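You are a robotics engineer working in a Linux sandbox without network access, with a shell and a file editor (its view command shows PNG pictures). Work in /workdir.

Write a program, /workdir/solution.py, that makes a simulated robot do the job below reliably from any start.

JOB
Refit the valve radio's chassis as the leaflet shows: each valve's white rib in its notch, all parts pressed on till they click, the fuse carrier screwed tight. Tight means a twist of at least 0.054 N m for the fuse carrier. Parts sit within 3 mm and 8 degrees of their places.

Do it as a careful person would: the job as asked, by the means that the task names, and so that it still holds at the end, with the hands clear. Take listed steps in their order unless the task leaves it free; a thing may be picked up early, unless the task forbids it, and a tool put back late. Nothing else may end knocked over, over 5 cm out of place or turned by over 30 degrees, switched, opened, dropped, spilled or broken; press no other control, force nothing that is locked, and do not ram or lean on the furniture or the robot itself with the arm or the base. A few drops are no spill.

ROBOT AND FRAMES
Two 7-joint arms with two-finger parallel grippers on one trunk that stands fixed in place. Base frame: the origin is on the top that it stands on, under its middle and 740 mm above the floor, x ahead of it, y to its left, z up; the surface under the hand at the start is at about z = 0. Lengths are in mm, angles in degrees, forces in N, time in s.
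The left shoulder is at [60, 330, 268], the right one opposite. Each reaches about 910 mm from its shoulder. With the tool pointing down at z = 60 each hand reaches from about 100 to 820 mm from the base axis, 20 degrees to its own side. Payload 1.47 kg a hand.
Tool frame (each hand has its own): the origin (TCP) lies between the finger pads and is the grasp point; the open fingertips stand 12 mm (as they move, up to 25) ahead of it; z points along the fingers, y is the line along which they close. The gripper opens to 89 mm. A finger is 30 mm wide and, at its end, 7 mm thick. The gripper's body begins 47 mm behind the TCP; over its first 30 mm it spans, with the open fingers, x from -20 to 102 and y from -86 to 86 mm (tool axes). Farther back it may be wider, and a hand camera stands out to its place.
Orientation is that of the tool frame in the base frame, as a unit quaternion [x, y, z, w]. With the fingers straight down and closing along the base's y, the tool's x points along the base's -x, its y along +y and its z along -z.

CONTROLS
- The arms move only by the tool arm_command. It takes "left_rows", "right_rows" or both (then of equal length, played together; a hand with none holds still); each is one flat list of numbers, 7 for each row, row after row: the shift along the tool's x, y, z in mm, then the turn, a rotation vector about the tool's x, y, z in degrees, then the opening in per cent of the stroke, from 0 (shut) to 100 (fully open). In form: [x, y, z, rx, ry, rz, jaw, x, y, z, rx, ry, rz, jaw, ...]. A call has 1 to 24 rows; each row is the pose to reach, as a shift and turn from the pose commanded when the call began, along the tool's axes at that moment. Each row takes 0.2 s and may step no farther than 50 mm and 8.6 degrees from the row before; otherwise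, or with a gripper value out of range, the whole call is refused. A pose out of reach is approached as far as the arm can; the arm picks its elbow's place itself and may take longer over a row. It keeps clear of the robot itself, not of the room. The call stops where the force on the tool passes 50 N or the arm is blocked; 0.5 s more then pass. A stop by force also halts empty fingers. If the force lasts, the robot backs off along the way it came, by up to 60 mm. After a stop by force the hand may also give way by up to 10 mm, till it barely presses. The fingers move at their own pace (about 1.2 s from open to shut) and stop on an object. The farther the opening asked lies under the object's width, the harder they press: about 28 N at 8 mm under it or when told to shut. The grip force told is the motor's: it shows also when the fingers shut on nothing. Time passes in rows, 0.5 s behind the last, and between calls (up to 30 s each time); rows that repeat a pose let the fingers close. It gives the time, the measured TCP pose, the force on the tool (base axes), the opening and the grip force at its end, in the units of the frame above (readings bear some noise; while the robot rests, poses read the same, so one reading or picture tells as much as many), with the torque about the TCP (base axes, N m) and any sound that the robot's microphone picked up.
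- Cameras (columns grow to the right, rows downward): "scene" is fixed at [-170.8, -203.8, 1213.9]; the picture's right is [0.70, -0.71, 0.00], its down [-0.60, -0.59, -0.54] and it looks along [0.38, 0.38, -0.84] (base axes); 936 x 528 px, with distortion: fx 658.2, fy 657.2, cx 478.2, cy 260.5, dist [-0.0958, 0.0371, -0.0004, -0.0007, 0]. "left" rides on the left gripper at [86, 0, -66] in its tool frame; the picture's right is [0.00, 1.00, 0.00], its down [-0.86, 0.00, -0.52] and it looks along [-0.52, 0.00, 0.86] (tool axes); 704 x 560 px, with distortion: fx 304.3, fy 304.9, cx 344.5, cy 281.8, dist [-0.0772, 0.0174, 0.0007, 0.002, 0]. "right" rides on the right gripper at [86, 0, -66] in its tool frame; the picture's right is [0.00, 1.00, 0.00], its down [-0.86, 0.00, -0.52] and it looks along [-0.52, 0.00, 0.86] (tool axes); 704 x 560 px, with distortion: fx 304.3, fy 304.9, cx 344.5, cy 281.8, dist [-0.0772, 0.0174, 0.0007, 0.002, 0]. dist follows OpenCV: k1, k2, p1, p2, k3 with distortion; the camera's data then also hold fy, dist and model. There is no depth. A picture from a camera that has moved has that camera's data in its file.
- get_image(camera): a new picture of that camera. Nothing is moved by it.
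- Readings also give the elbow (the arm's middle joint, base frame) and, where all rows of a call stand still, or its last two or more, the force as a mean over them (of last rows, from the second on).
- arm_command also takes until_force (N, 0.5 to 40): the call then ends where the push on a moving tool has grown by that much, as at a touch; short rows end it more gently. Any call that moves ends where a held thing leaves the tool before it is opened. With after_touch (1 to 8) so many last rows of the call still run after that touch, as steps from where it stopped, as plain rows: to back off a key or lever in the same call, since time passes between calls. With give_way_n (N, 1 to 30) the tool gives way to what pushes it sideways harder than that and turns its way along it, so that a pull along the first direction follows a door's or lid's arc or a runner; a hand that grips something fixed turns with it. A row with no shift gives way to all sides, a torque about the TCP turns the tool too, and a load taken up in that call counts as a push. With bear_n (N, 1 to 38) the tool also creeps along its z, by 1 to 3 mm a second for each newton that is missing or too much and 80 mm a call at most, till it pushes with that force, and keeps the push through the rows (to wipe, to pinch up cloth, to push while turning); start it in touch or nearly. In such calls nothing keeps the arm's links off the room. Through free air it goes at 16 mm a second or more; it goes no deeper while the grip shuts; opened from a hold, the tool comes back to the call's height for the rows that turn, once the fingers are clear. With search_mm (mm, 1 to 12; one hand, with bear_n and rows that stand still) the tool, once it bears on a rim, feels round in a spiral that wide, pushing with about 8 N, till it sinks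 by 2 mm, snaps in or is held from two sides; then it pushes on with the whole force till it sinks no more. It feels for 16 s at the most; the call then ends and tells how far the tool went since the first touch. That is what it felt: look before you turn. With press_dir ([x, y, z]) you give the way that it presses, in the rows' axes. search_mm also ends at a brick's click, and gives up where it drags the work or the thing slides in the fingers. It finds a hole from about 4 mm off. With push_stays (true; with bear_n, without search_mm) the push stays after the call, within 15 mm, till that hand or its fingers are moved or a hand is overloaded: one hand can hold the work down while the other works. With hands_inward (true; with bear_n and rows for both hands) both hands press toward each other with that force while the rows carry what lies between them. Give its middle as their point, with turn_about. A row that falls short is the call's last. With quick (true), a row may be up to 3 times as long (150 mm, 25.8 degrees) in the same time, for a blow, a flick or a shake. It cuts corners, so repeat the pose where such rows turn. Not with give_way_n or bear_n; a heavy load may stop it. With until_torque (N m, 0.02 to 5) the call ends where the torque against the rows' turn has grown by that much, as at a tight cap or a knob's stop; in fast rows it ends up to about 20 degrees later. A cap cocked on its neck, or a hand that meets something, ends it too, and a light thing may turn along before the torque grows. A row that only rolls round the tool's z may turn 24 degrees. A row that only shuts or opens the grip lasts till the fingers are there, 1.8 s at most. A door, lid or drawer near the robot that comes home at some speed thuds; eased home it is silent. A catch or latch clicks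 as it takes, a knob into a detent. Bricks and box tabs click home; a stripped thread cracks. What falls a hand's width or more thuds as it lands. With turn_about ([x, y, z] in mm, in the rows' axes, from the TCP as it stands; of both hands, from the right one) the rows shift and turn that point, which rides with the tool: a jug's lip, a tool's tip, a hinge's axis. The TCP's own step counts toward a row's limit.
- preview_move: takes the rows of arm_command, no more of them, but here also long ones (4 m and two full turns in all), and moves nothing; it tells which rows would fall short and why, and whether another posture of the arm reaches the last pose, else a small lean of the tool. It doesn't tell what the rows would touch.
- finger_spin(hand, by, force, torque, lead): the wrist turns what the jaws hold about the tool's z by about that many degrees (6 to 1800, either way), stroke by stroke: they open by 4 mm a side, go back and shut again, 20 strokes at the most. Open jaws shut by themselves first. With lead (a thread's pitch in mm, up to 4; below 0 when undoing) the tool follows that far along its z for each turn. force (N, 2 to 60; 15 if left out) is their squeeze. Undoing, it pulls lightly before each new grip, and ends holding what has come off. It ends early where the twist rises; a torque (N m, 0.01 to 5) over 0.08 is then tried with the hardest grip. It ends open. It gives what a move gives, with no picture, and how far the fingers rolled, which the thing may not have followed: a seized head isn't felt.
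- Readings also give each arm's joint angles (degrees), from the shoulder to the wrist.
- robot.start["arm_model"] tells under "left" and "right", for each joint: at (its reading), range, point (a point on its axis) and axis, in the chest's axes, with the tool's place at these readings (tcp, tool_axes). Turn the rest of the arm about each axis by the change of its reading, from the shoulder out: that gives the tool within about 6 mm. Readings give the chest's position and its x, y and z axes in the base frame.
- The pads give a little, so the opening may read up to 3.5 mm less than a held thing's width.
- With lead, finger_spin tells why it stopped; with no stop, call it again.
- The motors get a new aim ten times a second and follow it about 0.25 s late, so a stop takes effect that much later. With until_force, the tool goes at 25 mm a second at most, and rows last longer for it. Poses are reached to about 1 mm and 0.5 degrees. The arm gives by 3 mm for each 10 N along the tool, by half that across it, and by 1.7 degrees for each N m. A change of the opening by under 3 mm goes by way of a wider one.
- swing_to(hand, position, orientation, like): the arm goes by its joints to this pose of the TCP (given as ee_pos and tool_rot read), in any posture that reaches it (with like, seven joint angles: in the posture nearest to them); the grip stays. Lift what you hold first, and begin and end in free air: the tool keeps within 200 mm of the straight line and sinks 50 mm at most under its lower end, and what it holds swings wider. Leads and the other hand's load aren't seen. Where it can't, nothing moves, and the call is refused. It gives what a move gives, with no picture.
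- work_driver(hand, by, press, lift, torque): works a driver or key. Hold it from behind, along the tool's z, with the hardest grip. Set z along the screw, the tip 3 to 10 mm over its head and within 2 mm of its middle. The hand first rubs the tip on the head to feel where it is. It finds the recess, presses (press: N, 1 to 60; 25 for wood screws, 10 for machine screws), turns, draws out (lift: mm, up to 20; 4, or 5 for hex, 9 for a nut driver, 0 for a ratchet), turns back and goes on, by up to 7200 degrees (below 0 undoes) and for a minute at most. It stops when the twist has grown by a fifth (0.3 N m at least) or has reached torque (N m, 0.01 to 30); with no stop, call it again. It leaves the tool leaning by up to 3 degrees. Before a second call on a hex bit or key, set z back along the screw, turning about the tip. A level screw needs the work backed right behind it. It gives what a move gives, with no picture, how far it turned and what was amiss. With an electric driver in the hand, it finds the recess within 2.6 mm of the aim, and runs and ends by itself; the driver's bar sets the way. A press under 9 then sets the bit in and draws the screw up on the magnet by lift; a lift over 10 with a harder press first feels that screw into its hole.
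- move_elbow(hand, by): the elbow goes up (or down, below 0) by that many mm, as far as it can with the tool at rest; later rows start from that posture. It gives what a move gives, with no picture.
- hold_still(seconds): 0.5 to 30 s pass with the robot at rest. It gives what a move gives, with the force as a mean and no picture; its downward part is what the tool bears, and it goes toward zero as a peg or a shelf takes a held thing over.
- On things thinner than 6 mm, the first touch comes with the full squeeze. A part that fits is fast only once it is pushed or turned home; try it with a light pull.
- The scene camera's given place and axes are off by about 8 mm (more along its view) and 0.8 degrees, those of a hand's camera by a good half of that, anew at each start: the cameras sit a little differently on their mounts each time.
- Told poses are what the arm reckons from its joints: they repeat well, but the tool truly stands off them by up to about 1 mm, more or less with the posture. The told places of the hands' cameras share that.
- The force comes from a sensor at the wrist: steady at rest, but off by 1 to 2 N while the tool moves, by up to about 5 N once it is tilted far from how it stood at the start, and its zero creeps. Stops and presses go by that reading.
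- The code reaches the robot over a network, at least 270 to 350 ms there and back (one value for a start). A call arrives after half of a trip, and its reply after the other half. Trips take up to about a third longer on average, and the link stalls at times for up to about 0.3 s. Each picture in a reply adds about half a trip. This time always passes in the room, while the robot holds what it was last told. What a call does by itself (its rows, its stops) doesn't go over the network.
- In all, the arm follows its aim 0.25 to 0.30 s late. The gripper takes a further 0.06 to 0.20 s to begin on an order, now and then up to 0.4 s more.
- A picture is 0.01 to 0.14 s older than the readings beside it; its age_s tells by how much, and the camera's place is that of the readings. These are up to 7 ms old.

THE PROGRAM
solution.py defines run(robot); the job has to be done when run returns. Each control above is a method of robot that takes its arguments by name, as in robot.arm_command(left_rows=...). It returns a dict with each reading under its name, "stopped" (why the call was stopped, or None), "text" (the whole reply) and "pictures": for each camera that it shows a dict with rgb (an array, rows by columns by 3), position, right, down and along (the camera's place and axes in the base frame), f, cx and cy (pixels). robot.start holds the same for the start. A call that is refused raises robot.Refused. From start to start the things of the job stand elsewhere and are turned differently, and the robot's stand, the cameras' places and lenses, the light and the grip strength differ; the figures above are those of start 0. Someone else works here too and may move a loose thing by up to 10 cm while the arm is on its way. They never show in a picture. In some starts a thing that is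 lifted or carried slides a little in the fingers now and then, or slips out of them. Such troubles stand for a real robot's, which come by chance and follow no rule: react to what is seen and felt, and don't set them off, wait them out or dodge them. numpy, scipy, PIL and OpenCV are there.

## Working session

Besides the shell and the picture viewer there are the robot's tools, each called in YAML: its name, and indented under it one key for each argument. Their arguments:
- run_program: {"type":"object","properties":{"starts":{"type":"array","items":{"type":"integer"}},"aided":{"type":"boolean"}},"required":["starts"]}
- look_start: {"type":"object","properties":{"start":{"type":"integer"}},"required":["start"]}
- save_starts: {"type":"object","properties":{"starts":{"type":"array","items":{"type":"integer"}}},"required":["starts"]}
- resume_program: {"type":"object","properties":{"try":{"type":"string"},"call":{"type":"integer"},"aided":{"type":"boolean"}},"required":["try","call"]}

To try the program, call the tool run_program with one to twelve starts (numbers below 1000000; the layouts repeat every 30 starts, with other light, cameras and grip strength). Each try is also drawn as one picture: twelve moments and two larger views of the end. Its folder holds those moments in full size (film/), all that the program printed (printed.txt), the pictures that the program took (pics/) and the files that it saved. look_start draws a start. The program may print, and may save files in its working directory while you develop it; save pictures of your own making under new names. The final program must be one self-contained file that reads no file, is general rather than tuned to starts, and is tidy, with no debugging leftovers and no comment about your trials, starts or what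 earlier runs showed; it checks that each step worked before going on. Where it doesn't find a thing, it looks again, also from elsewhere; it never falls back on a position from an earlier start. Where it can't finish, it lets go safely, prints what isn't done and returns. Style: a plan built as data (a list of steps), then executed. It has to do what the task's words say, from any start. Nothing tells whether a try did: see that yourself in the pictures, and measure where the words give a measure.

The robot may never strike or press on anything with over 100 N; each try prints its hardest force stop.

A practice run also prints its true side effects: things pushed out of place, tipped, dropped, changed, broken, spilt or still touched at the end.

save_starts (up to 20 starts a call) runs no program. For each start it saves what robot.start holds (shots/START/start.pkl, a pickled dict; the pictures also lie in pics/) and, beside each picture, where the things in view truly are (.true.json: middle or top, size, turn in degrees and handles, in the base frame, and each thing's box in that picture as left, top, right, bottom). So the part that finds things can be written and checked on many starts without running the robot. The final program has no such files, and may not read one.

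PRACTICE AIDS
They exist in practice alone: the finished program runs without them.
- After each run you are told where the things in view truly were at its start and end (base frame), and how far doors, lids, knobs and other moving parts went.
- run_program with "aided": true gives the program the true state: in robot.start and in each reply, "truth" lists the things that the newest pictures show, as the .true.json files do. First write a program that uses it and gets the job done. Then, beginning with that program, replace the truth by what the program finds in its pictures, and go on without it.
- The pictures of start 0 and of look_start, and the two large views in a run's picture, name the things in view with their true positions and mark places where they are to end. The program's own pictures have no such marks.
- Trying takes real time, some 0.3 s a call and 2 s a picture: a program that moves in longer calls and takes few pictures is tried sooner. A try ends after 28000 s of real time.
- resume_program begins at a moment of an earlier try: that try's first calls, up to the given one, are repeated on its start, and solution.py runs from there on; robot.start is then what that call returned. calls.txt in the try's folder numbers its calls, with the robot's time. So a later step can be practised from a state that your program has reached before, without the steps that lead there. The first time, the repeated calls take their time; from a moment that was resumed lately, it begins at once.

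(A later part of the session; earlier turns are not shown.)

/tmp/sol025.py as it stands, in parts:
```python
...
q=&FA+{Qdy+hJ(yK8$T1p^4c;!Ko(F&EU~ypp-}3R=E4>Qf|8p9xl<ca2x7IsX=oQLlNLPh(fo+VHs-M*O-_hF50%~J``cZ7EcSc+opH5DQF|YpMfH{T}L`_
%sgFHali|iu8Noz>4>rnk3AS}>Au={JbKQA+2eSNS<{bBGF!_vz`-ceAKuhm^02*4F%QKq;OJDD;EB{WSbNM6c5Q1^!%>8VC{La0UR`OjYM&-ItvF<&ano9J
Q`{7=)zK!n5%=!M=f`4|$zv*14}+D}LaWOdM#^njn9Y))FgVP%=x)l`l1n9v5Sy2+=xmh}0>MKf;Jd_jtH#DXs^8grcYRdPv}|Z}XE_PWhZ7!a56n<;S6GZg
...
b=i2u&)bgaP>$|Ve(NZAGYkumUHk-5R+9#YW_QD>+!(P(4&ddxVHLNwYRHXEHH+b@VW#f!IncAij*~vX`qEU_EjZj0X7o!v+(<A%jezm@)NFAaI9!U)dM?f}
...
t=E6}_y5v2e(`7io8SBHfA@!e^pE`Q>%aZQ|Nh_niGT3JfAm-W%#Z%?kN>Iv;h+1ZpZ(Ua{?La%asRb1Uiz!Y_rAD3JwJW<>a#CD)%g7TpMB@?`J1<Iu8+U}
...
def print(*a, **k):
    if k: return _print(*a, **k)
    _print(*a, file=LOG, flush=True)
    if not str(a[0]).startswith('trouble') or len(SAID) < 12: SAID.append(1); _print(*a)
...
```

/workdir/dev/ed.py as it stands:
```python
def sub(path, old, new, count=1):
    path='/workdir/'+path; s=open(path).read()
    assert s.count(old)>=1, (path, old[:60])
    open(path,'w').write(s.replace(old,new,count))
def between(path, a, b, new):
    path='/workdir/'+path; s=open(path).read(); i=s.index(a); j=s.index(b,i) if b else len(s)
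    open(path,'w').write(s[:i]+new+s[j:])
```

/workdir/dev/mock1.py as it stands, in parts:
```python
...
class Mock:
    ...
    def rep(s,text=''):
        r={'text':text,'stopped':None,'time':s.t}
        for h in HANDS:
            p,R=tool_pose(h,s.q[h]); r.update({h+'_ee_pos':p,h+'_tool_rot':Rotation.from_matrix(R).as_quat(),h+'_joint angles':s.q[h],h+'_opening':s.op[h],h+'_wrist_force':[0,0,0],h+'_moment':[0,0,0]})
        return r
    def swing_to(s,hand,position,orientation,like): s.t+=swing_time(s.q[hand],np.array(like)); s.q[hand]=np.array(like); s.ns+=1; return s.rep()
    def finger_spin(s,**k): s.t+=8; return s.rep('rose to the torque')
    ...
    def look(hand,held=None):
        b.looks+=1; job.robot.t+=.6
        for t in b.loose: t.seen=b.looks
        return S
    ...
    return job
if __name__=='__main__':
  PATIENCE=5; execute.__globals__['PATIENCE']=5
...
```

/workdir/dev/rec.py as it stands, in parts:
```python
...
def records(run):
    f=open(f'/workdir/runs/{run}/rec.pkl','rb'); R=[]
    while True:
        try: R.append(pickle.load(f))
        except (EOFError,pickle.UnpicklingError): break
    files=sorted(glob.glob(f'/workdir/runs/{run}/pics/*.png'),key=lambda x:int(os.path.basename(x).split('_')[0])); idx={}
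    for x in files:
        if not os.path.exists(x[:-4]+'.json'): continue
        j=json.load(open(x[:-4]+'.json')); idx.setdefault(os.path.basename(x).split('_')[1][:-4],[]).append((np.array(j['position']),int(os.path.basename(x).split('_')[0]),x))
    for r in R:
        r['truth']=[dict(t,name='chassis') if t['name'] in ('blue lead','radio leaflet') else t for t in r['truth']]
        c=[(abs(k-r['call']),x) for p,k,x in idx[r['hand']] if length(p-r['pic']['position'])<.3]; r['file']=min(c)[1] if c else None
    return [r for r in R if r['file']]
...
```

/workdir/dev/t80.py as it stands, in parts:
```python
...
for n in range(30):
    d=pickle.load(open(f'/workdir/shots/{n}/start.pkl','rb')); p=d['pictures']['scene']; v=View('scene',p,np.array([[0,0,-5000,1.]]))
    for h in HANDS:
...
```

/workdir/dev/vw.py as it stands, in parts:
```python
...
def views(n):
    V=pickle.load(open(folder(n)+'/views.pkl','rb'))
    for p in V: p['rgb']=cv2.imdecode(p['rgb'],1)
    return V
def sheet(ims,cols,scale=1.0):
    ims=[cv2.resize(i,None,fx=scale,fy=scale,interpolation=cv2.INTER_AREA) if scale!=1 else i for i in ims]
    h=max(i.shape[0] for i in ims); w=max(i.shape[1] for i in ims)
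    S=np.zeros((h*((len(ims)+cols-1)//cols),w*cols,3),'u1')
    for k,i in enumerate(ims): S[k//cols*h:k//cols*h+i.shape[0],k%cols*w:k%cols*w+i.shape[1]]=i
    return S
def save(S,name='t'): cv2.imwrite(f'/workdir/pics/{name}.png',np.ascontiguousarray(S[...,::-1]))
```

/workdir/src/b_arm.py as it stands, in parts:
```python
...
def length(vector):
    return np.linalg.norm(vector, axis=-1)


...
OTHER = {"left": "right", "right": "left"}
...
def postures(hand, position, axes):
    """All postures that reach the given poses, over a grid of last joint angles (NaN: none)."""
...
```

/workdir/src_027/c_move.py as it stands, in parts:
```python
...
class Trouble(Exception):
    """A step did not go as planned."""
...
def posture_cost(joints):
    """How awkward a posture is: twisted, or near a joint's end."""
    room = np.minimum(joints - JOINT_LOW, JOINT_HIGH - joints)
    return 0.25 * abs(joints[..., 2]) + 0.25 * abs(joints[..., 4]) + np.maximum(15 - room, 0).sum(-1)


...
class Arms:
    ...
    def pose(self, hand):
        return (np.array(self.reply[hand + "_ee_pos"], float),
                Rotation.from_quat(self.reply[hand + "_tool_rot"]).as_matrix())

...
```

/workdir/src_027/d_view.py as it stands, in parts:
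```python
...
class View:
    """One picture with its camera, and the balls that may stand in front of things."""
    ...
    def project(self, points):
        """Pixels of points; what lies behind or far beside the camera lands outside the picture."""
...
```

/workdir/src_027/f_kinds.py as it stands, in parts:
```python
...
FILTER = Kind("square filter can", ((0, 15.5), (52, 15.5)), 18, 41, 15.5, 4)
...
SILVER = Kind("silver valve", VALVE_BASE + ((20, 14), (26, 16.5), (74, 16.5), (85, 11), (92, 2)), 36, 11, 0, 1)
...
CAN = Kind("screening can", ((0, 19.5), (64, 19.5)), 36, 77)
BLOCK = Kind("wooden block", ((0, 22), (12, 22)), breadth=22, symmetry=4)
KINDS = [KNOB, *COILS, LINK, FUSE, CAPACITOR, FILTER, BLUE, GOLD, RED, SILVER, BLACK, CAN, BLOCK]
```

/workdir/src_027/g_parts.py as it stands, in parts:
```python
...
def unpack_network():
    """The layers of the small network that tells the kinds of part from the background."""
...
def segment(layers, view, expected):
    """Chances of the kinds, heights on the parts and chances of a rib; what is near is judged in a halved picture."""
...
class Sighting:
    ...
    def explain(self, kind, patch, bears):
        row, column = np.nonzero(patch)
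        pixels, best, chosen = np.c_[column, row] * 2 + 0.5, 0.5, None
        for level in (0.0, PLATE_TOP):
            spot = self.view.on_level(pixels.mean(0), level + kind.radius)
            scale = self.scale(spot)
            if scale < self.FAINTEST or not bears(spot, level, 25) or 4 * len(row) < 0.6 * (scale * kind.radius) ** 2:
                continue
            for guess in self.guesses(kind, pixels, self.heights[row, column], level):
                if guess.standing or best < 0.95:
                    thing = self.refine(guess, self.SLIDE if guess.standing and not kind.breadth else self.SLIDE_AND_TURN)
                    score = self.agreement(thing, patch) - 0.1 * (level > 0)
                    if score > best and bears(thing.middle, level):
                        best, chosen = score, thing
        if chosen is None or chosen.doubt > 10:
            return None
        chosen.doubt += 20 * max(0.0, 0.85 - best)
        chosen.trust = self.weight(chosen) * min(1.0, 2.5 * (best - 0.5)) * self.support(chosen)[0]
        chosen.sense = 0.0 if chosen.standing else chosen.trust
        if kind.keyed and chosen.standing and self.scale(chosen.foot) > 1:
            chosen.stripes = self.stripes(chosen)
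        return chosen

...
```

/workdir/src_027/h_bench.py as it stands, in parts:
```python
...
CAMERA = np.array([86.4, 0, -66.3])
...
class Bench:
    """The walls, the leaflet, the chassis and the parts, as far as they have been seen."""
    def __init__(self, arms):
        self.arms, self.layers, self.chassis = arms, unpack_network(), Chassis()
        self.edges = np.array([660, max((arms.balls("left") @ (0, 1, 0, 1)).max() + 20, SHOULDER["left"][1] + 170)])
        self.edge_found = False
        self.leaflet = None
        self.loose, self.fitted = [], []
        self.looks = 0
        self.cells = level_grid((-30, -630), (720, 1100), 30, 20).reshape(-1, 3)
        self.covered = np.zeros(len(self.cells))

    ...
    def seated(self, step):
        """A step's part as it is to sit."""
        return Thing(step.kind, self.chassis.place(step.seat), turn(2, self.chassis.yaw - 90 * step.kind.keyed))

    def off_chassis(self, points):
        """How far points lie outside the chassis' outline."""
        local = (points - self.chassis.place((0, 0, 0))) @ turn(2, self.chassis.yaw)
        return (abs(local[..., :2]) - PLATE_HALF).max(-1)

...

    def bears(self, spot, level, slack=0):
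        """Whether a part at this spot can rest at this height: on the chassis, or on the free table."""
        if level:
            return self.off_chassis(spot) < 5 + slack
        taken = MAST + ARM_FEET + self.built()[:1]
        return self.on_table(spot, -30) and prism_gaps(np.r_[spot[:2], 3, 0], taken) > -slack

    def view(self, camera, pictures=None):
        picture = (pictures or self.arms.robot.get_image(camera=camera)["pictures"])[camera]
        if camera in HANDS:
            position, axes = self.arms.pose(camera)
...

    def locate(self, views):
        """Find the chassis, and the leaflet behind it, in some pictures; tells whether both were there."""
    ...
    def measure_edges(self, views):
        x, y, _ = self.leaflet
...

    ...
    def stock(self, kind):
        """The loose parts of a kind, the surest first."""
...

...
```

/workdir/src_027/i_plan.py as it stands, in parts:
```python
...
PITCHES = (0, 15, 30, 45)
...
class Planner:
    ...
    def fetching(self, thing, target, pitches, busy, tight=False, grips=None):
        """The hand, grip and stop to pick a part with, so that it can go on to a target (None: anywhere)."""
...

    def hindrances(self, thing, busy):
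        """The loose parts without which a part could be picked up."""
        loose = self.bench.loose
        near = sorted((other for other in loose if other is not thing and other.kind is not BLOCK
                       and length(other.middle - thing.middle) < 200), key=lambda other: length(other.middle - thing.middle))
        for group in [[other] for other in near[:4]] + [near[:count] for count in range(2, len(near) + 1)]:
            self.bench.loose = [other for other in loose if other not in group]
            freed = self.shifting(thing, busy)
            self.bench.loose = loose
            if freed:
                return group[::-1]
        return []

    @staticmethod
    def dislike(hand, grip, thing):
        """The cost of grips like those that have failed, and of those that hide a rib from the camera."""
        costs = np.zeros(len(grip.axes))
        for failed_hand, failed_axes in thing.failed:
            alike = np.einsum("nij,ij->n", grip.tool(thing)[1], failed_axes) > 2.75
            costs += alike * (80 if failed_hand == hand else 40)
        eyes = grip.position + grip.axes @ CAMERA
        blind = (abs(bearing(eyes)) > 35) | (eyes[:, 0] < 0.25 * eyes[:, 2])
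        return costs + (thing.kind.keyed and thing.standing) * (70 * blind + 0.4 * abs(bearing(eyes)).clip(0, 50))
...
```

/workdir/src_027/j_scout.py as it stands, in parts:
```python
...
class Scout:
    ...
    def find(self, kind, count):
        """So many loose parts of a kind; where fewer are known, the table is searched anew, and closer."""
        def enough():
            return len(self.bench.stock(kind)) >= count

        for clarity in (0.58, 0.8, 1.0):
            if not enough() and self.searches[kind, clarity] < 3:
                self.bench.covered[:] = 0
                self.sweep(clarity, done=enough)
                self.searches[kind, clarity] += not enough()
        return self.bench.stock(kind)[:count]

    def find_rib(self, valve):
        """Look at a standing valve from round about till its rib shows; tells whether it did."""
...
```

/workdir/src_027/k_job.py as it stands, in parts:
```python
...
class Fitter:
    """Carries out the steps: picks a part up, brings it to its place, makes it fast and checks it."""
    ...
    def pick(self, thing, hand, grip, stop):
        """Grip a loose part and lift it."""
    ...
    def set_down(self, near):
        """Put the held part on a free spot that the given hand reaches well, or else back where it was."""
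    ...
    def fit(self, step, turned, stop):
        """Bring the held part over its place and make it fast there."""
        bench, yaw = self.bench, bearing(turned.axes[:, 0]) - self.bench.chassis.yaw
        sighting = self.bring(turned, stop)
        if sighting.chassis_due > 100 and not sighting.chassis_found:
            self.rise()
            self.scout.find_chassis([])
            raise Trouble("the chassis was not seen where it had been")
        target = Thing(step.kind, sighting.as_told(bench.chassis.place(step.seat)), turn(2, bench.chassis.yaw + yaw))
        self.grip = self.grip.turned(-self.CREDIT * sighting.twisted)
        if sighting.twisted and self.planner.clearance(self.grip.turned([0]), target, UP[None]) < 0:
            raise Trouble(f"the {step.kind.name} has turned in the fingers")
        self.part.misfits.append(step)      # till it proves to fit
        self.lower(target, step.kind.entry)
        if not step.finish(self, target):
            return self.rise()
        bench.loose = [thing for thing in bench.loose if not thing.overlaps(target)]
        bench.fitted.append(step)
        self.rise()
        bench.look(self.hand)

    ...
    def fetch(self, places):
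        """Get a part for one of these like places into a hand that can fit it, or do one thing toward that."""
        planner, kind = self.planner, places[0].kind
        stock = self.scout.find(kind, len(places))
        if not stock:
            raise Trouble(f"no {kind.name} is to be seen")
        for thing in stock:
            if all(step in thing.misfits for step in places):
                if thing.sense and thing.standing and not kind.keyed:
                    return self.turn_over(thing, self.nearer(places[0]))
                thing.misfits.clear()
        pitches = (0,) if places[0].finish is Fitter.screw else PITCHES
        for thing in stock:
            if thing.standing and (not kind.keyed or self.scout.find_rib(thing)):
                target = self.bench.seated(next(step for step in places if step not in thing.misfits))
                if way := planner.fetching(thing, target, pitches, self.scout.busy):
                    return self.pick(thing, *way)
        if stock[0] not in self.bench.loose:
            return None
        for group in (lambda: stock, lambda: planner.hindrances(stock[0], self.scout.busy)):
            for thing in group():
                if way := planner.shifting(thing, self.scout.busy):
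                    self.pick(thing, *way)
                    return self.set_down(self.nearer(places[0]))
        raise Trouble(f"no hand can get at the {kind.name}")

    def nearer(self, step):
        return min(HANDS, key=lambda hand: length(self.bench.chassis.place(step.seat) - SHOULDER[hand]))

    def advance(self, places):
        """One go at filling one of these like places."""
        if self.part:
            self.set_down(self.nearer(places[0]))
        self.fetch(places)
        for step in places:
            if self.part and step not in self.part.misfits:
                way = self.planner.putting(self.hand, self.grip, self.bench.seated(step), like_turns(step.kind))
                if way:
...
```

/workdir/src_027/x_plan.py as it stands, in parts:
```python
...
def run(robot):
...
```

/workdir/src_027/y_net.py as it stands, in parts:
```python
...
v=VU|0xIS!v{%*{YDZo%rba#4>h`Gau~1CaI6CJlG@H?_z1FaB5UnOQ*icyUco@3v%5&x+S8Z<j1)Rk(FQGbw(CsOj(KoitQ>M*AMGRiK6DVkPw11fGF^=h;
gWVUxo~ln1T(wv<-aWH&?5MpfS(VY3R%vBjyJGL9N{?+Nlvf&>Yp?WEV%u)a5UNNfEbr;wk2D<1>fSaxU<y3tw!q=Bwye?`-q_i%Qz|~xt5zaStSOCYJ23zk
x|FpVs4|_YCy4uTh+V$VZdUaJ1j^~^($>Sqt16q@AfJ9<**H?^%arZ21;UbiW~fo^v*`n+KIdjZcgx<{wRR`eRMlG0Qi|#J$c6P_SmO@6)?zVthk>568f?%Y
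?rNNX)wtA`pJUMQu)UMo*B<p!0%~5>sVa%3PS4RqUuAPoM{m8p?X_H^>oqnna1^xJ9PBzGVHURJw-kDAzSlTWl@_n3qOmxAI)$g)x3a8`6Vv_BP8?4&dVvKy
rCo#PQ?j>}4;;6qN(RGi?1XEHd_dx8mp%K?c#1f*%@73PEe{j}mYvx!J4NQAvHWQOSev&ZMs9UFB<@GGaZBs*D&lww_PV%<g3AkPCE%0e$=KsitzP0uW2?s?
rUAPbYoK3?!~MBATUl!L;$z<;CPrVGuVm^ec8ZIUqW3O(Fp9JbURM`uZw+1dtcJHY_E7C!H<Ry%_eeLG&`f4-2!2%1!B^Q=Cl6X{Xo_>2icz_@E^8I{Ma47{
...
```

View /workdir/runs/032_start322/film.png

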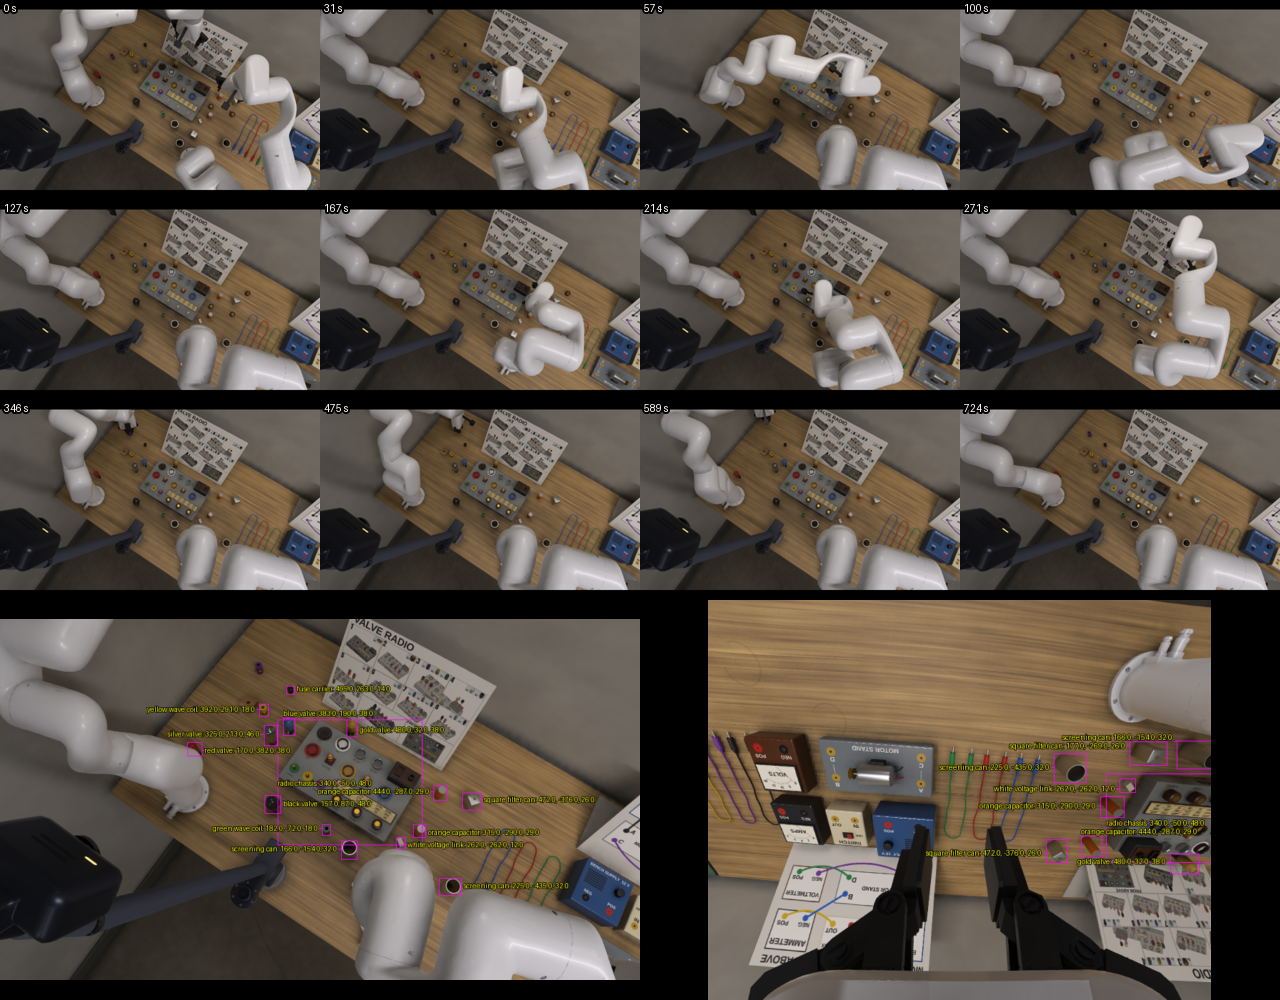

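```bash
cd /workdir/dev; cat ../runs/032_start322/pics/156_left.json | head -c 900; echo; cat > rp.py <<'EOF'
"""replay the pictures of a clean run through Bench.look"""
from mock1 import *
def load(f):
    j=json.load(open(f.replace('.png','.json'))); j=j.get('camera',j) if isinstance(j.get('camera'),dict) else j
    p=dict(j); p['rgb']=cv2.imread(f)[...,::-1].copy(); return p
class Player:
    def __init__(s,run):
        s.n=int(run.split('start')[1])%30; s.files=sorted(glob.glob(f'/workdir/runs/{run}/pics/*.png')); s.m=m=Mock(s.n)
        m.start=dict(m.start); m.start['pictures']={f.split('_')[-1][:-4]:load(f) for f in s.files[:3]}
        s.job=m.job=Fitter(m); m.get_image=lambda camera:{'pictures':{camera:s.pic}}; s.b=s.job.bench; s.views=list(s.job.scout.first_views.values())
    def at(s,f,opening=88.8):
        h=f.split('_')[-1][:-4]; s.pic=p=load(f); m=s.m; A=np.array([p['right'],p['down'],p['along']]).T; R=Rotation.from_matrix(A@s.job.scout.sights[h].T).as_matrix(); P=np.array(p['position'])-R@CAMERA
        Q=postures(h,P,R); c=np.nan_to_num(posture_cost(Q)+abs(Q[:,1])*.2,nan=np.inf); m.q[h]=Q[c.argmin()]; m.q[OTHER[h]]=np.array([-70,-20,0,110,0,90,0.]); m.op[h]=opening
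        s.job.arms.reply=m.rep(); s.job.arms.aim[h]=s.job.arms.pose(h); s.hand=h; s.P=P; return h
    def play(s,upto=10**9,each=None):
        for f in s.files[3:]:
            k=int(f.split('/')[-1].split('_')[0])
            if k>upto: break
            if k<=getattr(s,'k',0): continue
            s.k=k; h=s.at(f)
            if s.b.leaflet is None:
                s.views.append(s.b.view(h))
                if len(s.views)>=6 and s.b.locate(s.views): s.b.measure_edges(s.views)
                continue
            s.sight=s.b.look(h)
            if len(s.views)<20: s.views.append(s.sight.view); s.b.measure_edges(s.views)
            if each: each(k,s)
def show(t): return '%s%s(%.0f,%.0f,%.0f)t%.1f'%(t.kind.name.replace(' ','_'),'' if t.standing else '~',*t.foot,t.trust)
if __name__=='__main__':
    P=Player(sys.argv[1]); pat=sys.argv[3]
    def each(k,s): print(k,s.hand[0],s.P.round(),' '.join(show(t) for t in s.b.loose if re.search(pat,t.kind.name) or s.b.off_chassis(t.middle)<5))
    P.play(int(sys.argv[2]),each); print(P.b.edges,P.b.leaflet,P.b.chassis.state[12:]); print(' '.join(map(show,P.b.loose)))
EOF
OMP_NUM_THREADS=1 python3 rp.py 032_start322 225 purple 2>&1 | cut -c1-420
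```

```text
{"position": [343.1, 467.4, 235.9], "right": [0.9647, -0.263, -0.0015], "down": [-0.2241, -0.825, 0.5188], "along": [-0.1377, -0.5002, -0.855], "f": 304.3, "cx": 344.5, "cy": 281.8, "fy": 304.9, "dist": [-0.0772, 0.0174, 0.0007, 0.002, 0], "model": "radial", "age_s": 0.019}
15 r [330. -22. 270.] purple_coil(273,5,45)t1.1
18 r [279. -80. 249.] purple_coil(282,7,45)t2.1
21 r [340. -66. 315.] purple_coil(282,7,45)t2.1 silver_valve(333,147,45)t0.3
24 r [357.  -7. 290.] purple_coil(282,7,45)t2.6
30 l [ 353. -145.  217.] purple_coil(282,7,45)t2.6
33 l [341. -18. 230.] purple_coil(277,1,45)t3.7
37 l [286. -31. 300.] purple_coil(277,1,45)t4.0
41 l [248. -39. 334.] purple_coil(277,1,45)t4.0
44 l [442. 337. 308.] purple_coil(277,1,45)t4.0 purple_coil(316,385,0)t0.6
49 r [ 407. -430.  297.] purple_coil(277,1,45)t4.0 purple_coil(316,385,0)t0.6
51 r [  70. -103.  300.] purple_coil(277,1,45)t4.0 purple_coil(316,385,0)t0.6
54 r [ 160. -507.  328.] purple_coil(277,1,45)t4.0 purple_coil(316,385,0)t0.6
70 l [221. 410. 268.] purple_coil(277,1,45)t4.0 purple_coil(323,383,0)t1.2
72 l [605. 343. 212.] purple_coil(277,1,45)t4.0 purple_coil(321,382,0)t1.8
76 r [ 581. -325.  331.] purple_coil(277,1,45)t4.0 purple_coil(321,382,0)t1.8
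79 r [212. 120. 289.] purple_coil(277,1,45)t4.0 purple_coil(315,388,0)t2.2
85 r [ 613. -579.  318.] purple_coil(277,1,45)t4.0 purple_coil(315,388,0)t2.2
89 r [ 372. -274.  162.] purple_coil(277,1,45)t4.0 purple_coil(315,388,0)t2.2
91 r [ 371. -273.   54.] purple_coil(277,1,45)t4.0 purple_coil(315,388,0)t2.2 brown_knob(325,-178,0)t0.6
98 r [260. -54. 162.] purple_coil(315,388,0)t2.2 brown_knob(325,-178,0)t0.6
105 r [260. -55. 162.] purple_coil(315,388,0)t2.2 brown_knob(325,-178,0)t0.6 brown_knob(261,-53,45)t2.4
109 r [ 397. -399.  162.] purple_coil(315,388,0)t2.2 brown_knob(325,-178,0)t0.6 brown_knob(261,-53,45)t2.4
111 r [ 397. -399.   53.] purple_coil(315,388,0)t2.2 brown_knob(325,-178,0)t0.6 brown_knob(261,-53,45)t2.4
118 r [ 260. -119.  161.] purple_coil(315,388,0)t2.2 brown_knob(325,-178,0)t0.6 brown_knob(261,-54,45)t4.0
124 r [ 260. -119.  162.] purple_coil(315,388,0)t2.2 brown_knob(325,-178,0)t0.6 brown_knob(262,-54,45)t4.0 brown_knob(262,-118,45)t2.5
127 r [ 561. -420.  161.] purple_coil(315,388,0)t2.2 brown_knob(325,-178,0)t0.6 brown_knob(262,-54,45)t4.0 brown_knob(262,-118,45)t2.5
130 r [ 560. -419.   53.] purple_coil(315,388,0)t2.2 brown_knob(325,-178,0)t0.6 brown_knob(262,-54,45)t4.0 brown_knob(262,-118,45)t2.5
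135 r [ 260. -183.  162.] purple_coil(315,388,0)t2.2 brown_knob(325,-178,0)t0.6 brown_knob(261,-55,45)t4.0 brown_knob(261,-119,45)t4.0
141 r [ 259. -183.  162.] purple_coil(315,388,0)t2.2 brown_knob(325,-178,0)t0.6 brown_knob(261,-54,45)t4.0 brown_knob(261,-119,45)t4.0
145 r [278.  -1. 167.] purple_coil(315,388,0)t2.2 brown_knob(325,-178,0)t0.6 brown_knob(262,-54,45)t4.0 brown_knob(261,-119,45)t4.0 brown_knob(262,-179,45)t0.9
148 r [278.  -1. 168.] purple_coil(315,388,0)t2.2 brown_knob(325,-178,0)t0.6 brown_knob(257,-55,45)t4.0 brown_knob(257,-120,45)t4.0 brown_knob(262,-179,45)t0.9
156 l [320. 384. 170.] purple_coil(320,381,0)t3.8 brown_knob(325,-178,0)t0.6 brown_knob(257,-55,45)t4.0 brown_knob(257,-120,45)t4.0 brown_knob(262,-179,45)t0.9
158 l [318. 383.  69.] purple_coil(323,381,0)t4.0 brown_knob(325,-178,0)t0.6 brown_knob(257,-55,45)t4.0 brown_knob(257,-120,45)t4.0 brown_knob(262,-179,45)t0.9
169 l [569. 358. 171.] purple_coil(323,381,0)t2.4 brown_knob(325,-178,0)t0.6 brown_knob(257,-55,45)t4.0 brown_knob(257,-120,45)t4.0 brown_knob(262,-179,45)t0.9
176 l [569. 358. 169.] purple_coil(323,381,0)t0.7 brown_knob(325,-178,0)t0.6 brown_knob(257,-55,45)t4.0 brown_knob(257,-120,45)t4.0 brown_knob(262,-179,45)t0.9 purple_coil(574,357,0)t1.6
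179 l [571. 358. 170.] brown_knob(325,-178,0)t0.6 brown_knob(257,-55,45)t4.0 brown_knob(257,-120,45)t4.0 brown_knob(262,-179,45)t0.9 purple_coil(573,357,0)t3.3
182 l [571. 358.  69.] brown_knob(325,-178,0)t0.6 brown_knob(257,-55,45)t4.0 brown_knob(257,-120,45)t4.0 brown_knob(262,-179,45)t0.9 purple_coil(573,356,0)t4.0
190 l [509. 389. 169.] brown_knob(325,-178,0)t0.6 brown_knob(257,-55,45)t4.0 brown_knob(257,-120,45)t4.0 brown_knob(262,-179,45)t0.9 purple_coil(573,356,0)t0.8 purple_coil~(336,220,10)t0.1
197 l [509. 389. 169.] brown_knob(325,-178,0)t0.6 brown_knob(257,-55,45)t4.0 brown_knob(257,-120,45)t4.0 brown_knob(262,-179,45)t0.9 purple_coil(511,387,0)t1.6
200 l [510. 389. 169.] brown_knob(325,-178,0)t0.6 brown_knob(257,-55,45)t4.0 brown_knob(257,-120,45)t4.0 brown_knob(262,-179,45)t0.9 purple_coil(511,387,0)t3.3
202 l [511. 389.  68.] blue_valve(376,177,0)t2.1 brown_knob(325,-178,0)t0.6 brown_knob(257,-55,45)t4.0 brown_knob(257,-120,45)t4.0 brown_knob(262,-179,45)t0.9 purple_coil(511,385,0)t1.1
213 l [570. 358. 169.] blue_valve(376,177,0)t2.1 brown_knob(325,-178,0)t0.6 brown_knob(257,-55,45)t4.0 brown_knob(257,-120,45)t4.0 brown_knob(262,-179,45)t0.9
220 l [569. 358. 169.] blue_valve(376,177,0)t2.1 brown_knob(325,-178,0)t0.6 brown_knob(257,-55,45)t4.0 brown_knob(257,-120,45)t4.0 brown_knob(262,-179,45)t0.9 purple_coil(567,358,0)t1.6
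223 l [568. 356. 170.] blue_valve(376,177,0)t2.1 brown_knob(325,-178,0)t0.6 brown_knob(257,-55,45)t4.0 brown_knob(257,-120,45)t4.0 brown_knob(262,-179,45)t0.9 purple_coil(564,354,0)t3.3
225 l [568. 359.  68.] blue_valve(376,177,0)t2.1 brown_knob(325,-178,0)t0.6 brown_knob(257,-55,45)t4.0 brown_knob(257,-120,45)t4.0 brown_knob(262,-179,45)t0.9 purple_coil(567,356,0)t4.0 purple_coil~(540,333,10)t0.8
[734. 534.] [np.float64(518.0), np.float64(-50.0), np.float64(0.0)] [338.92  -1.27  -0.01 269.69]
green_coil(181,-73,0)t4.0 orange_capacitor(445,-285,0)t3.4 blue_valve(376,177,0)t2.1 gold_valve(476,30,0)t2.4 silver_valve(317,203,0)t4.0 black_valve(158,88,0)t3.1 square_filter_can(184,-266,0)t0.7 screening_can(170,-154,0)t4.0 screening_can(97,-228,0)t4.0 fuse_carrier(490,257,0)t4.0 red_valve(166,377,0)t4.0 wooden_block(380,348,0)t3.5 brown_knob(563,-418,0)t4.0 square_filter_can(471,-372,0)t4.0 brown_knob(325,-178,0
```

```bash
cd /workdir/dev; cat > t82.py <<'EOF'
from rp import *
P=Player('032_start301'); ims=[]; L=unpack_network(); X=np.array([250,-170,26.]); c=[]
for f in P.files[3:]:
    k=int(f.split('/')[-1].split('_')[0])
    if k<300: continue
    p=load(f); v=View('left',p,np.array([[0,0,-5000,1.]])); px=v.project(X); d=length(X-v.position)
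    if (px>40).all() and (px<v.size-40).all(): c.append((k,d,f,px))
print(len(c),[(k,int(d)) for k,d,_,_ in c])
for k,d,f,px in sorted(sorted(c,key=lambda t:t[1])[:12]):
    p=load(f); v=View('left',p,np.array([[0,0,-5000,1.]])); ch,_,_=segment(L,v,np.zeros((0,4))); lab=cv2.resize(ch.argmax(-1).astype('u1'),tuple(v.size),interpolation=0)
    r=int(304*75/d); x,y=px.astype(int); cut=lambda a:cv2.resize(np.pad(a,((r,r),(r,r),(0,0)))[y:y+2*r,x:x+2*r],(220,220),interpolation=cv2.INTER_CUBIC)
    col=np.zeros(lab.shape+(3,),'u1'); col[lab>0]=(90,90,90); col[lab==KINDS.index(FILTER)+1]=(0,255,0); col[lab==KINDS.index(CAN)+1]=(255,0,0); col[lab==KINDS.index(SILVER)+1]=(0,0,255)
    o=np.hstack([cut(p['rgb']),cut(col)]); cv2.putText(o,str(k),(3,14),0,.5,(255,255,0)); ims.append(o)
save(sheet(ims,3))
EOF
OMP_NUM_THREADS=1 python3 t82.py
```

```text
58 [(324, 284), (326, 215), (339, 335), (343, 395), (361, 529), (381, 367), (398, 336), (409, 245), (422, 371), (430, 565), (469, 365), (477, 316), (484, 489), (488, 258), (515, 423), (517, 226), (531, 350), (533, 490), (535, 825), (538, 404), (548, 522), (553, 340), (565, 533), (570, 349), (574, 518), (579, 813), (583, 209), (599, 288), (606, 477), (611, 320), (623, 348), (636, 363), (638, 217), (647, 232), (685, 424), (725, 378), (734, 358), (746, 466), (748, 454), (753, 413), (755, 424), (757, 437), (763, 804), (777, 259), (788, 382), (801, 421), (808, 276), (814, 382), (826, 290), (838, 510), (846, 529), (848, 240), (850, 240), (864, 361), (887, 279), (892, 321), (915, 493), (919, 372)]
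```

View /workdir/pics/t.png

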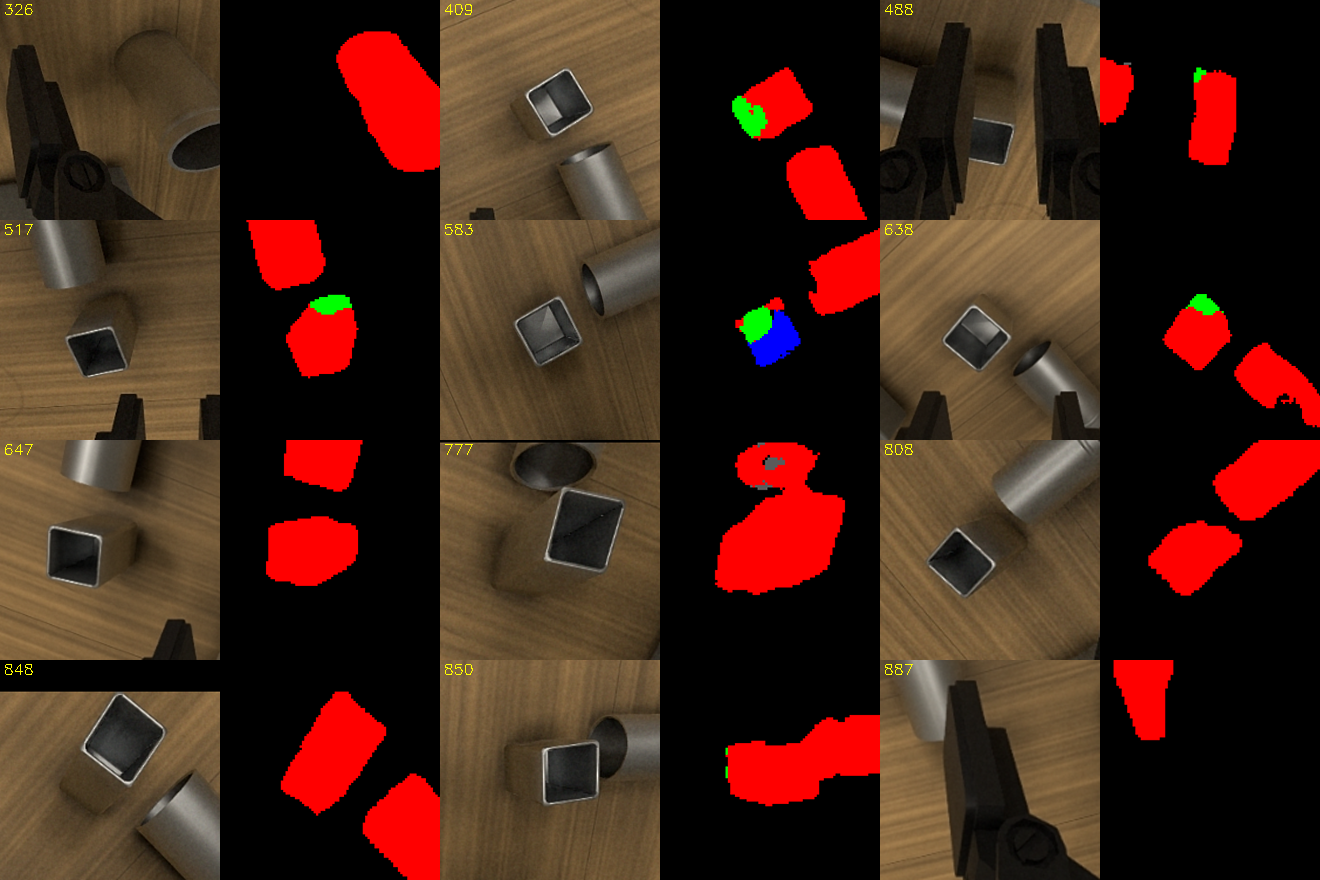

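```bash
cd /workdir; python3 - <<'EOF'
import sys; sys.path.insert(0,'/workdir/dev')
from ed import *
sub('src/h_bench.py',"""        self.loose, self.fitted = [], []
""","""        self.loose, self.fitted = [], []
        self.lost = None        # the kind of part that is being searched for
""")
sub('src/h_bench.py','''    def bears(self, spot, level, slack=0):
        """Whether a part at this spot can rest at this height: on the chassis, or on the free table."""
        if level:
            return self.off_chassis(spot) < 5 + slack
''','''    def bears(self, kind, spot, level, slack=0):
        """Whether a part can rest at this spot and height: on the free table or, once astray, on the chassis."""
        if level:
            astray = kind is self.lost or any(self.off_chassis(thing.middle) < 5 for thing in self.stock(kind))
            return astray and self.off_chassis(spot) < 5 + slack
''')
sub('src/g_parts.py',"not bears(spot, level, 25)","not bears(kind, spot, level, 25)")
sub('src/g_parts.py',"and bears(thing.middle, level)","and bears(kind, thing.middle, level)")
sub('src/j_scout.py',"""                self.bench.covered[:] = 0
""","""                self.bench.lost, self.bench.covered[:] = kind, 0
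""")
sub('src/k_job.py',"""        bench.fitted.append(step)
""","""        bench.fitted.append(step)
        bench.lost = None
""")
between('src/i_plan.py',"    def hindrances(","    @staticmethod\n    def dislike",'''    def hindrances(self, place, reach, spared, possible):
        """The loose parts round a place without which something would be possible."""
        loose = self.bench.loose
        near = sorted((other for other in loose if other is not spared and other.kind is not BLOCK
                       and length(other.middle - place) < reach), key=lambda other: length(other.middle - place))

        def frees(group):
            self.bench.loose = [other for other in loose if other not in group]
            freed = possible()
            self.bench.loose = loose
            return freed

        groups = [[other] for other in near[:4]] + [near[:count] for count in range(2, len(near) + 1)]
        return next(filter(frees, groups))[::-1] if near and frees(near) else []

''')
between('src/k_job.py',"        pitches = (0,) if places[0]","    def nearer(",'''        pitches = (0,) if places[0].finish is Fitter.screw else PITCHES

        def target(thing):
            return self.bench.seated(next((step for step in places if step not in thing.misfits), places[0]))

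        def direct(thing):
            return thing.standing and planner.fetching(thing, target(thing), pitches, self.scout.busy)

        def shifting(thing):
            return planner.shifting(thing, self.scout.busy)

        for thing in stock:
            if thing.standing and (not kind.keyed or self.scout.find_rib(thing)) and (way := direct(thing)):
                return self.pick(thing, *way)
        first = stock[0]
        if first not in self.bench.loose:
            return None
        for group in (lambda: planner.hindrances(target(first).middle, 110, first, lambda: direct(first)) * self.oriented(first),
                      lambda: stock, lambda: planner.hindrances(first.middle, 200, first, lambda: shifting(first))):
            for thing in group():
                if way := shifting(thing):
                    self.pick(thing, *way)
                    return self.set_down(self.nearer(places[0]))
        raise Trouble(f"no hand can get at the {kind.name}")

''')
EOF
cat dev/ed.py; sed -n '/def hindrances/,/def dislike/p' src/i_plan.py; cat dev/t66.py; grep -n "^trouble\|GIVEN\|LAID" runs/027_start{273,289,283,286}/log.txt | cut -c1-150 | awk -F: '{print $1,$3,$4}' | uniq -c | sed 's/runs.027_start//; s/.log.txt//' | head -50
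```

```text
def sub(path, old, new, count=1):
    path='/workdir/'+path; s=open(path).read()
    assert s.count(old)>=1, (path, old[:60])
    open(path,'w').write(s.replace(old,new,count))
def between(path, a, b, new):
    path='/workdir/'+path; s=open(path).read(); i=s.index(a); j=s.index(b,i) if b else len(s)
    open(path,'w').write(s[:i]+new+s[j:])
    def hindrances(self, place, reach, spared, possible):
        """The loose parts round a place without which something would be possible."""
        loose = self.bench.loose
        near = sorted((other for other in loose if other is not spared and other.kind is not BLOCK
                       and length(other.middle - place) < reach), key=lambda other: length(other.middle - place))

        def frees(group):
            self.bench.loose = [other for other in loose if other not in group]
            freed = possible()
            self.bench.loose = loose
            return freed

        groups = [[other] for other in near[:4]] + [near[:count] for count in range(2, len(near) + 1)]
        return next(filter(frees, groups))[::-1] if near and frees(near) else []

    @staticmethod
    def dislike(hand, grip, thing):
# evaluate lying fits
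from held import *
import zlib
from collections import defaultdict
def items():
    for p in (0,1):
        yield from pickle.load(open(f'cache/ly{os.environ.get("LY","5")}_{p}.pkl','rb'))
def evaluate(sel=lambda it:True,verbose=False):
    res=defaultdict(list)
    for it in items():
        if not sel(it): continue
        d=pickle.loads(zlib.decompress(it['z'])); S=big(d); k=KINDS[it['k']]
        S.unclaimed=d['unclaimed']&(S.labels==it['k']+1)
        B=Bench.__new__(Bench); C=Chassis(); C.state=it['state']; B.chassis=C; B.leaflet=it['leaflet']; B.edges=np.array([900,1200]); B.fitted=[]
        if S.scale(it['c'])<0.7: continue
        f=[x for x in S.things(B.bears) if length((x.middle-it['c'])[:2])<k.height*.6+10]
        ly=[x for x in f if not x.standing]; st=[x for x in f if x.standing]
        x=max(ly,key=lambda x:x.trust) if ly else None
        e=wrap(bearing(x.axes[:,2])-it['head']) if x else np.nan
        row=(bool(ly),sum(x.trust for x in st),x.trust/S.weight(x) if x else 0,length((x.middle-it['c'])[:2]) if x else np.nan,abs(wrap(e,180)),abs(e)>90 if it['signed'] and x else np.nan,x.doubt if x else np.nan)
        res[k.name,it['run'][:3] if it['run'][:3] in('025','021') else 'tr'].append(row)
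        if verbose: print(it['run'],it['call'],'sc %.2f'%S.scale(it['c']),np.array(row,float),'%.0f'%e)
    for key,r in sorted(res.items()):
        r=np.array(r,float); print('%-20s %-4s n %3d found %.2f standing %.2f trust %.2f pos %.1f/%.1f ang %.1f/%.1f flip %.2f doubt %.1f'%(*key,len(r),r[:,0].mean(),(r[:,1]>0).mean(),r[:,2].mean(),np.nanmedian(r[:,3]),np.nanpercentile(r[:,3],90),np.nanmedian(r[:,4]),np.nanpercentile(r[:,4],90),np.nanmean(r[:,5]),np.nanmedian(r[:,6])))
    return res
if __name__=='__main__':
    import warnings; warnings.simplefilter('ignore'); evaluate()
      1 273 LAID green coil wrong [(array([479.4, 507.1,  10.5]), np.float64(-21.0))] 
      1 273 LAID orange capacitor forgotten [(array([420.8, 328.5,  12.3]), np.float64(135.0))] 
      2 273 trouble  the green coil is not seen where it was
      1 273 trouble  no green coil is to be seen
      1 273 trouble  the green coil is not seen where it was
     10 273 trouble  no hand can get at the green coil
      1 273 GIVEN UP green coil (-148, -62, 45) 
      4 273 trouble  things round the white voltage link are not as they were
      1 289 LAID purple coil wrong [(array([ 60.0, 719.6,  10.5]), np.float64(46.0))] 
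      1 289 LAID silver valve forgotten [(array([391.8, 600.0,  16.5]), np.float64(-50.0))] 
      4 289 trouble  the purple coil is not seen where it was
      1 289 trouble  things round the purple coil are not as they were
      1 289 trouble  the purple coil is not seen where it was
      1 289 trouble  things round the purple coil are not as they were
      1 289 trouble  the fingers closed to 10.1 mm, not on the purple coil
      1 289 trouble  things round the purple coil are not as they were
      4 289 trouble  the purple coil is not seen where it was
      1 289 trouble  the fingers closed to 16.0 mm, not on the purple coil
      1 289 GIVEN UP purple coil (-58, -62, 45) 
      1 289 trouble  things round the silver valve are not as they were
      1 283 LAID green coil wrong [(array([239.5, 570.5,  10.5]), np.float64(8.0))] 
      1 283 LAID square filter can forgotten [(array([ 361.0, -268.3,   15.5]), np.float64(-35.0))] 
      5 283 trouble  the green coil is not seen where it was
      1 283 trouble  things round the green coil are not as they were
      1 283 trouble  the green coil is not seen where it was
      1 283 trouble  the green coil does not click home
      1 283 trouble  things round the square filter can are not as they were
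      3 283 trouble  the square filter can is not seen where it was
      1 283 trouble  the square filter can does not click home
      2 283 trouble  the square filter can is not seen where it was
      1 283 trouble  the square filter can does not click home
      2 283 trouble  the square filter can is not seen where it was
      3 283 trouble  no square filter can is to be seen
      1 283 GIVEN UP square filter can (45, 12, 45) 
      1 286 LAID square filter can wrong [(array([ 419.6, -329.0,   15.5]), np.float64(-44.0))] 
      1 286 LAID screening can forgotten [(array([ 480.8, -298.5,   19.5]), np.float64(-40.0))] 
      1 286 trouble  things round the brown knob are not as they were
      2 286 trouble  the orange capacitor is not seen where it was
      1 286 trouble  the square filter can is not seen where it was
      2 286 trouble  things round the square filter can are not as they were
      2 286 trouble  the square filter can is not seen where it was
      6 286 trouble  the square filter can does not click home
      3 286 trouble  the square filter can is not seen where it was
      1 286 GIVEN UP square filter can (45, 12, 45) 
      1 286 trouble  things round the screening can are not as they were
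```

```bash
cd /workdir; ls src; wc -l src/*.py; grep -n "oriented" -r src | head; diff <(cat src_027/k_job.py) src/k_job.py
```

```text
a_head.py
b_arm.py
c_move.py
d_view.py
e_room.py
f_kinds.py
g_parts.py
h_bench.py
i_plan.py
j_scout.py
k_job.py
x_plan.py
y_net.py
    19 src/a_head.py
   197 src/b_arm.py
   236 src/c_move.py
   272 src/d_view.py
    45 src/e_room.py
    60 src/f_kinds.py
   364 src/g_parts.py
   190 src/h_bench.py
   246 src/i_plan.py
   136 src/j_scout.py
   311 src/k_job.py
    63 src/x_plan.py
   482 src/y_net.py
  2621 total
src/k_job.py:283:        for group in (lambda: planner.hindrances(target(first).middle, 110, first, lambda: direct(first)) * self.oriented(first),
178a179
>         bench.lost = None
265a267,276
> 
>         def target(thing):
>             return self.bench.seated(next((step for step in places if step not in thing.misfits), places[0]))
> 
>         def direct(thing):
>             return thing.standing and planner.fetching(thing, target(thing), pitches, self.scout.busy)
> 
>         def shifting(thing):
>             return planner.shifting(thing, self.scout.busy)
> 
267,271c278,281
<             if thing.standing and (not kind.keyed or self.scout.find_rib(thing)):
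<                 target = self.bench.seated(next(step for step in places if step not in thing.misfits))
<                 if way := planner.fetching(thing, target, pitches, self.scout.busy):
<                     return self.pick(thing, *way)
<         if stock[0] not in self.bench.loose:
---
>             if thing.standing and (not kind.keyed or self.scout.find_rib(thing)) and (way := direct(thing)):
>                 return self.pick(thing, *way)
>         first = stock[0]
>         if first not in self.bench.loose:
273c283,284
<         for group in (lambda: stock, lambda: planner.hindrances(stock[0], self.scout.busy)):
---
>         for group in (lambda: planner.hindrances(target(first).middle, 110, first, lambda: direct(first)) * self.oriented(first),
>                       lambda: stock, lambda: planner.hindrances(first.middle, 200, first, lambda: shifting(first))):
275c286
<                 if way := planner.shifting(thing, self.scout.busy):
---
>                 if way := shifting(thing):
```

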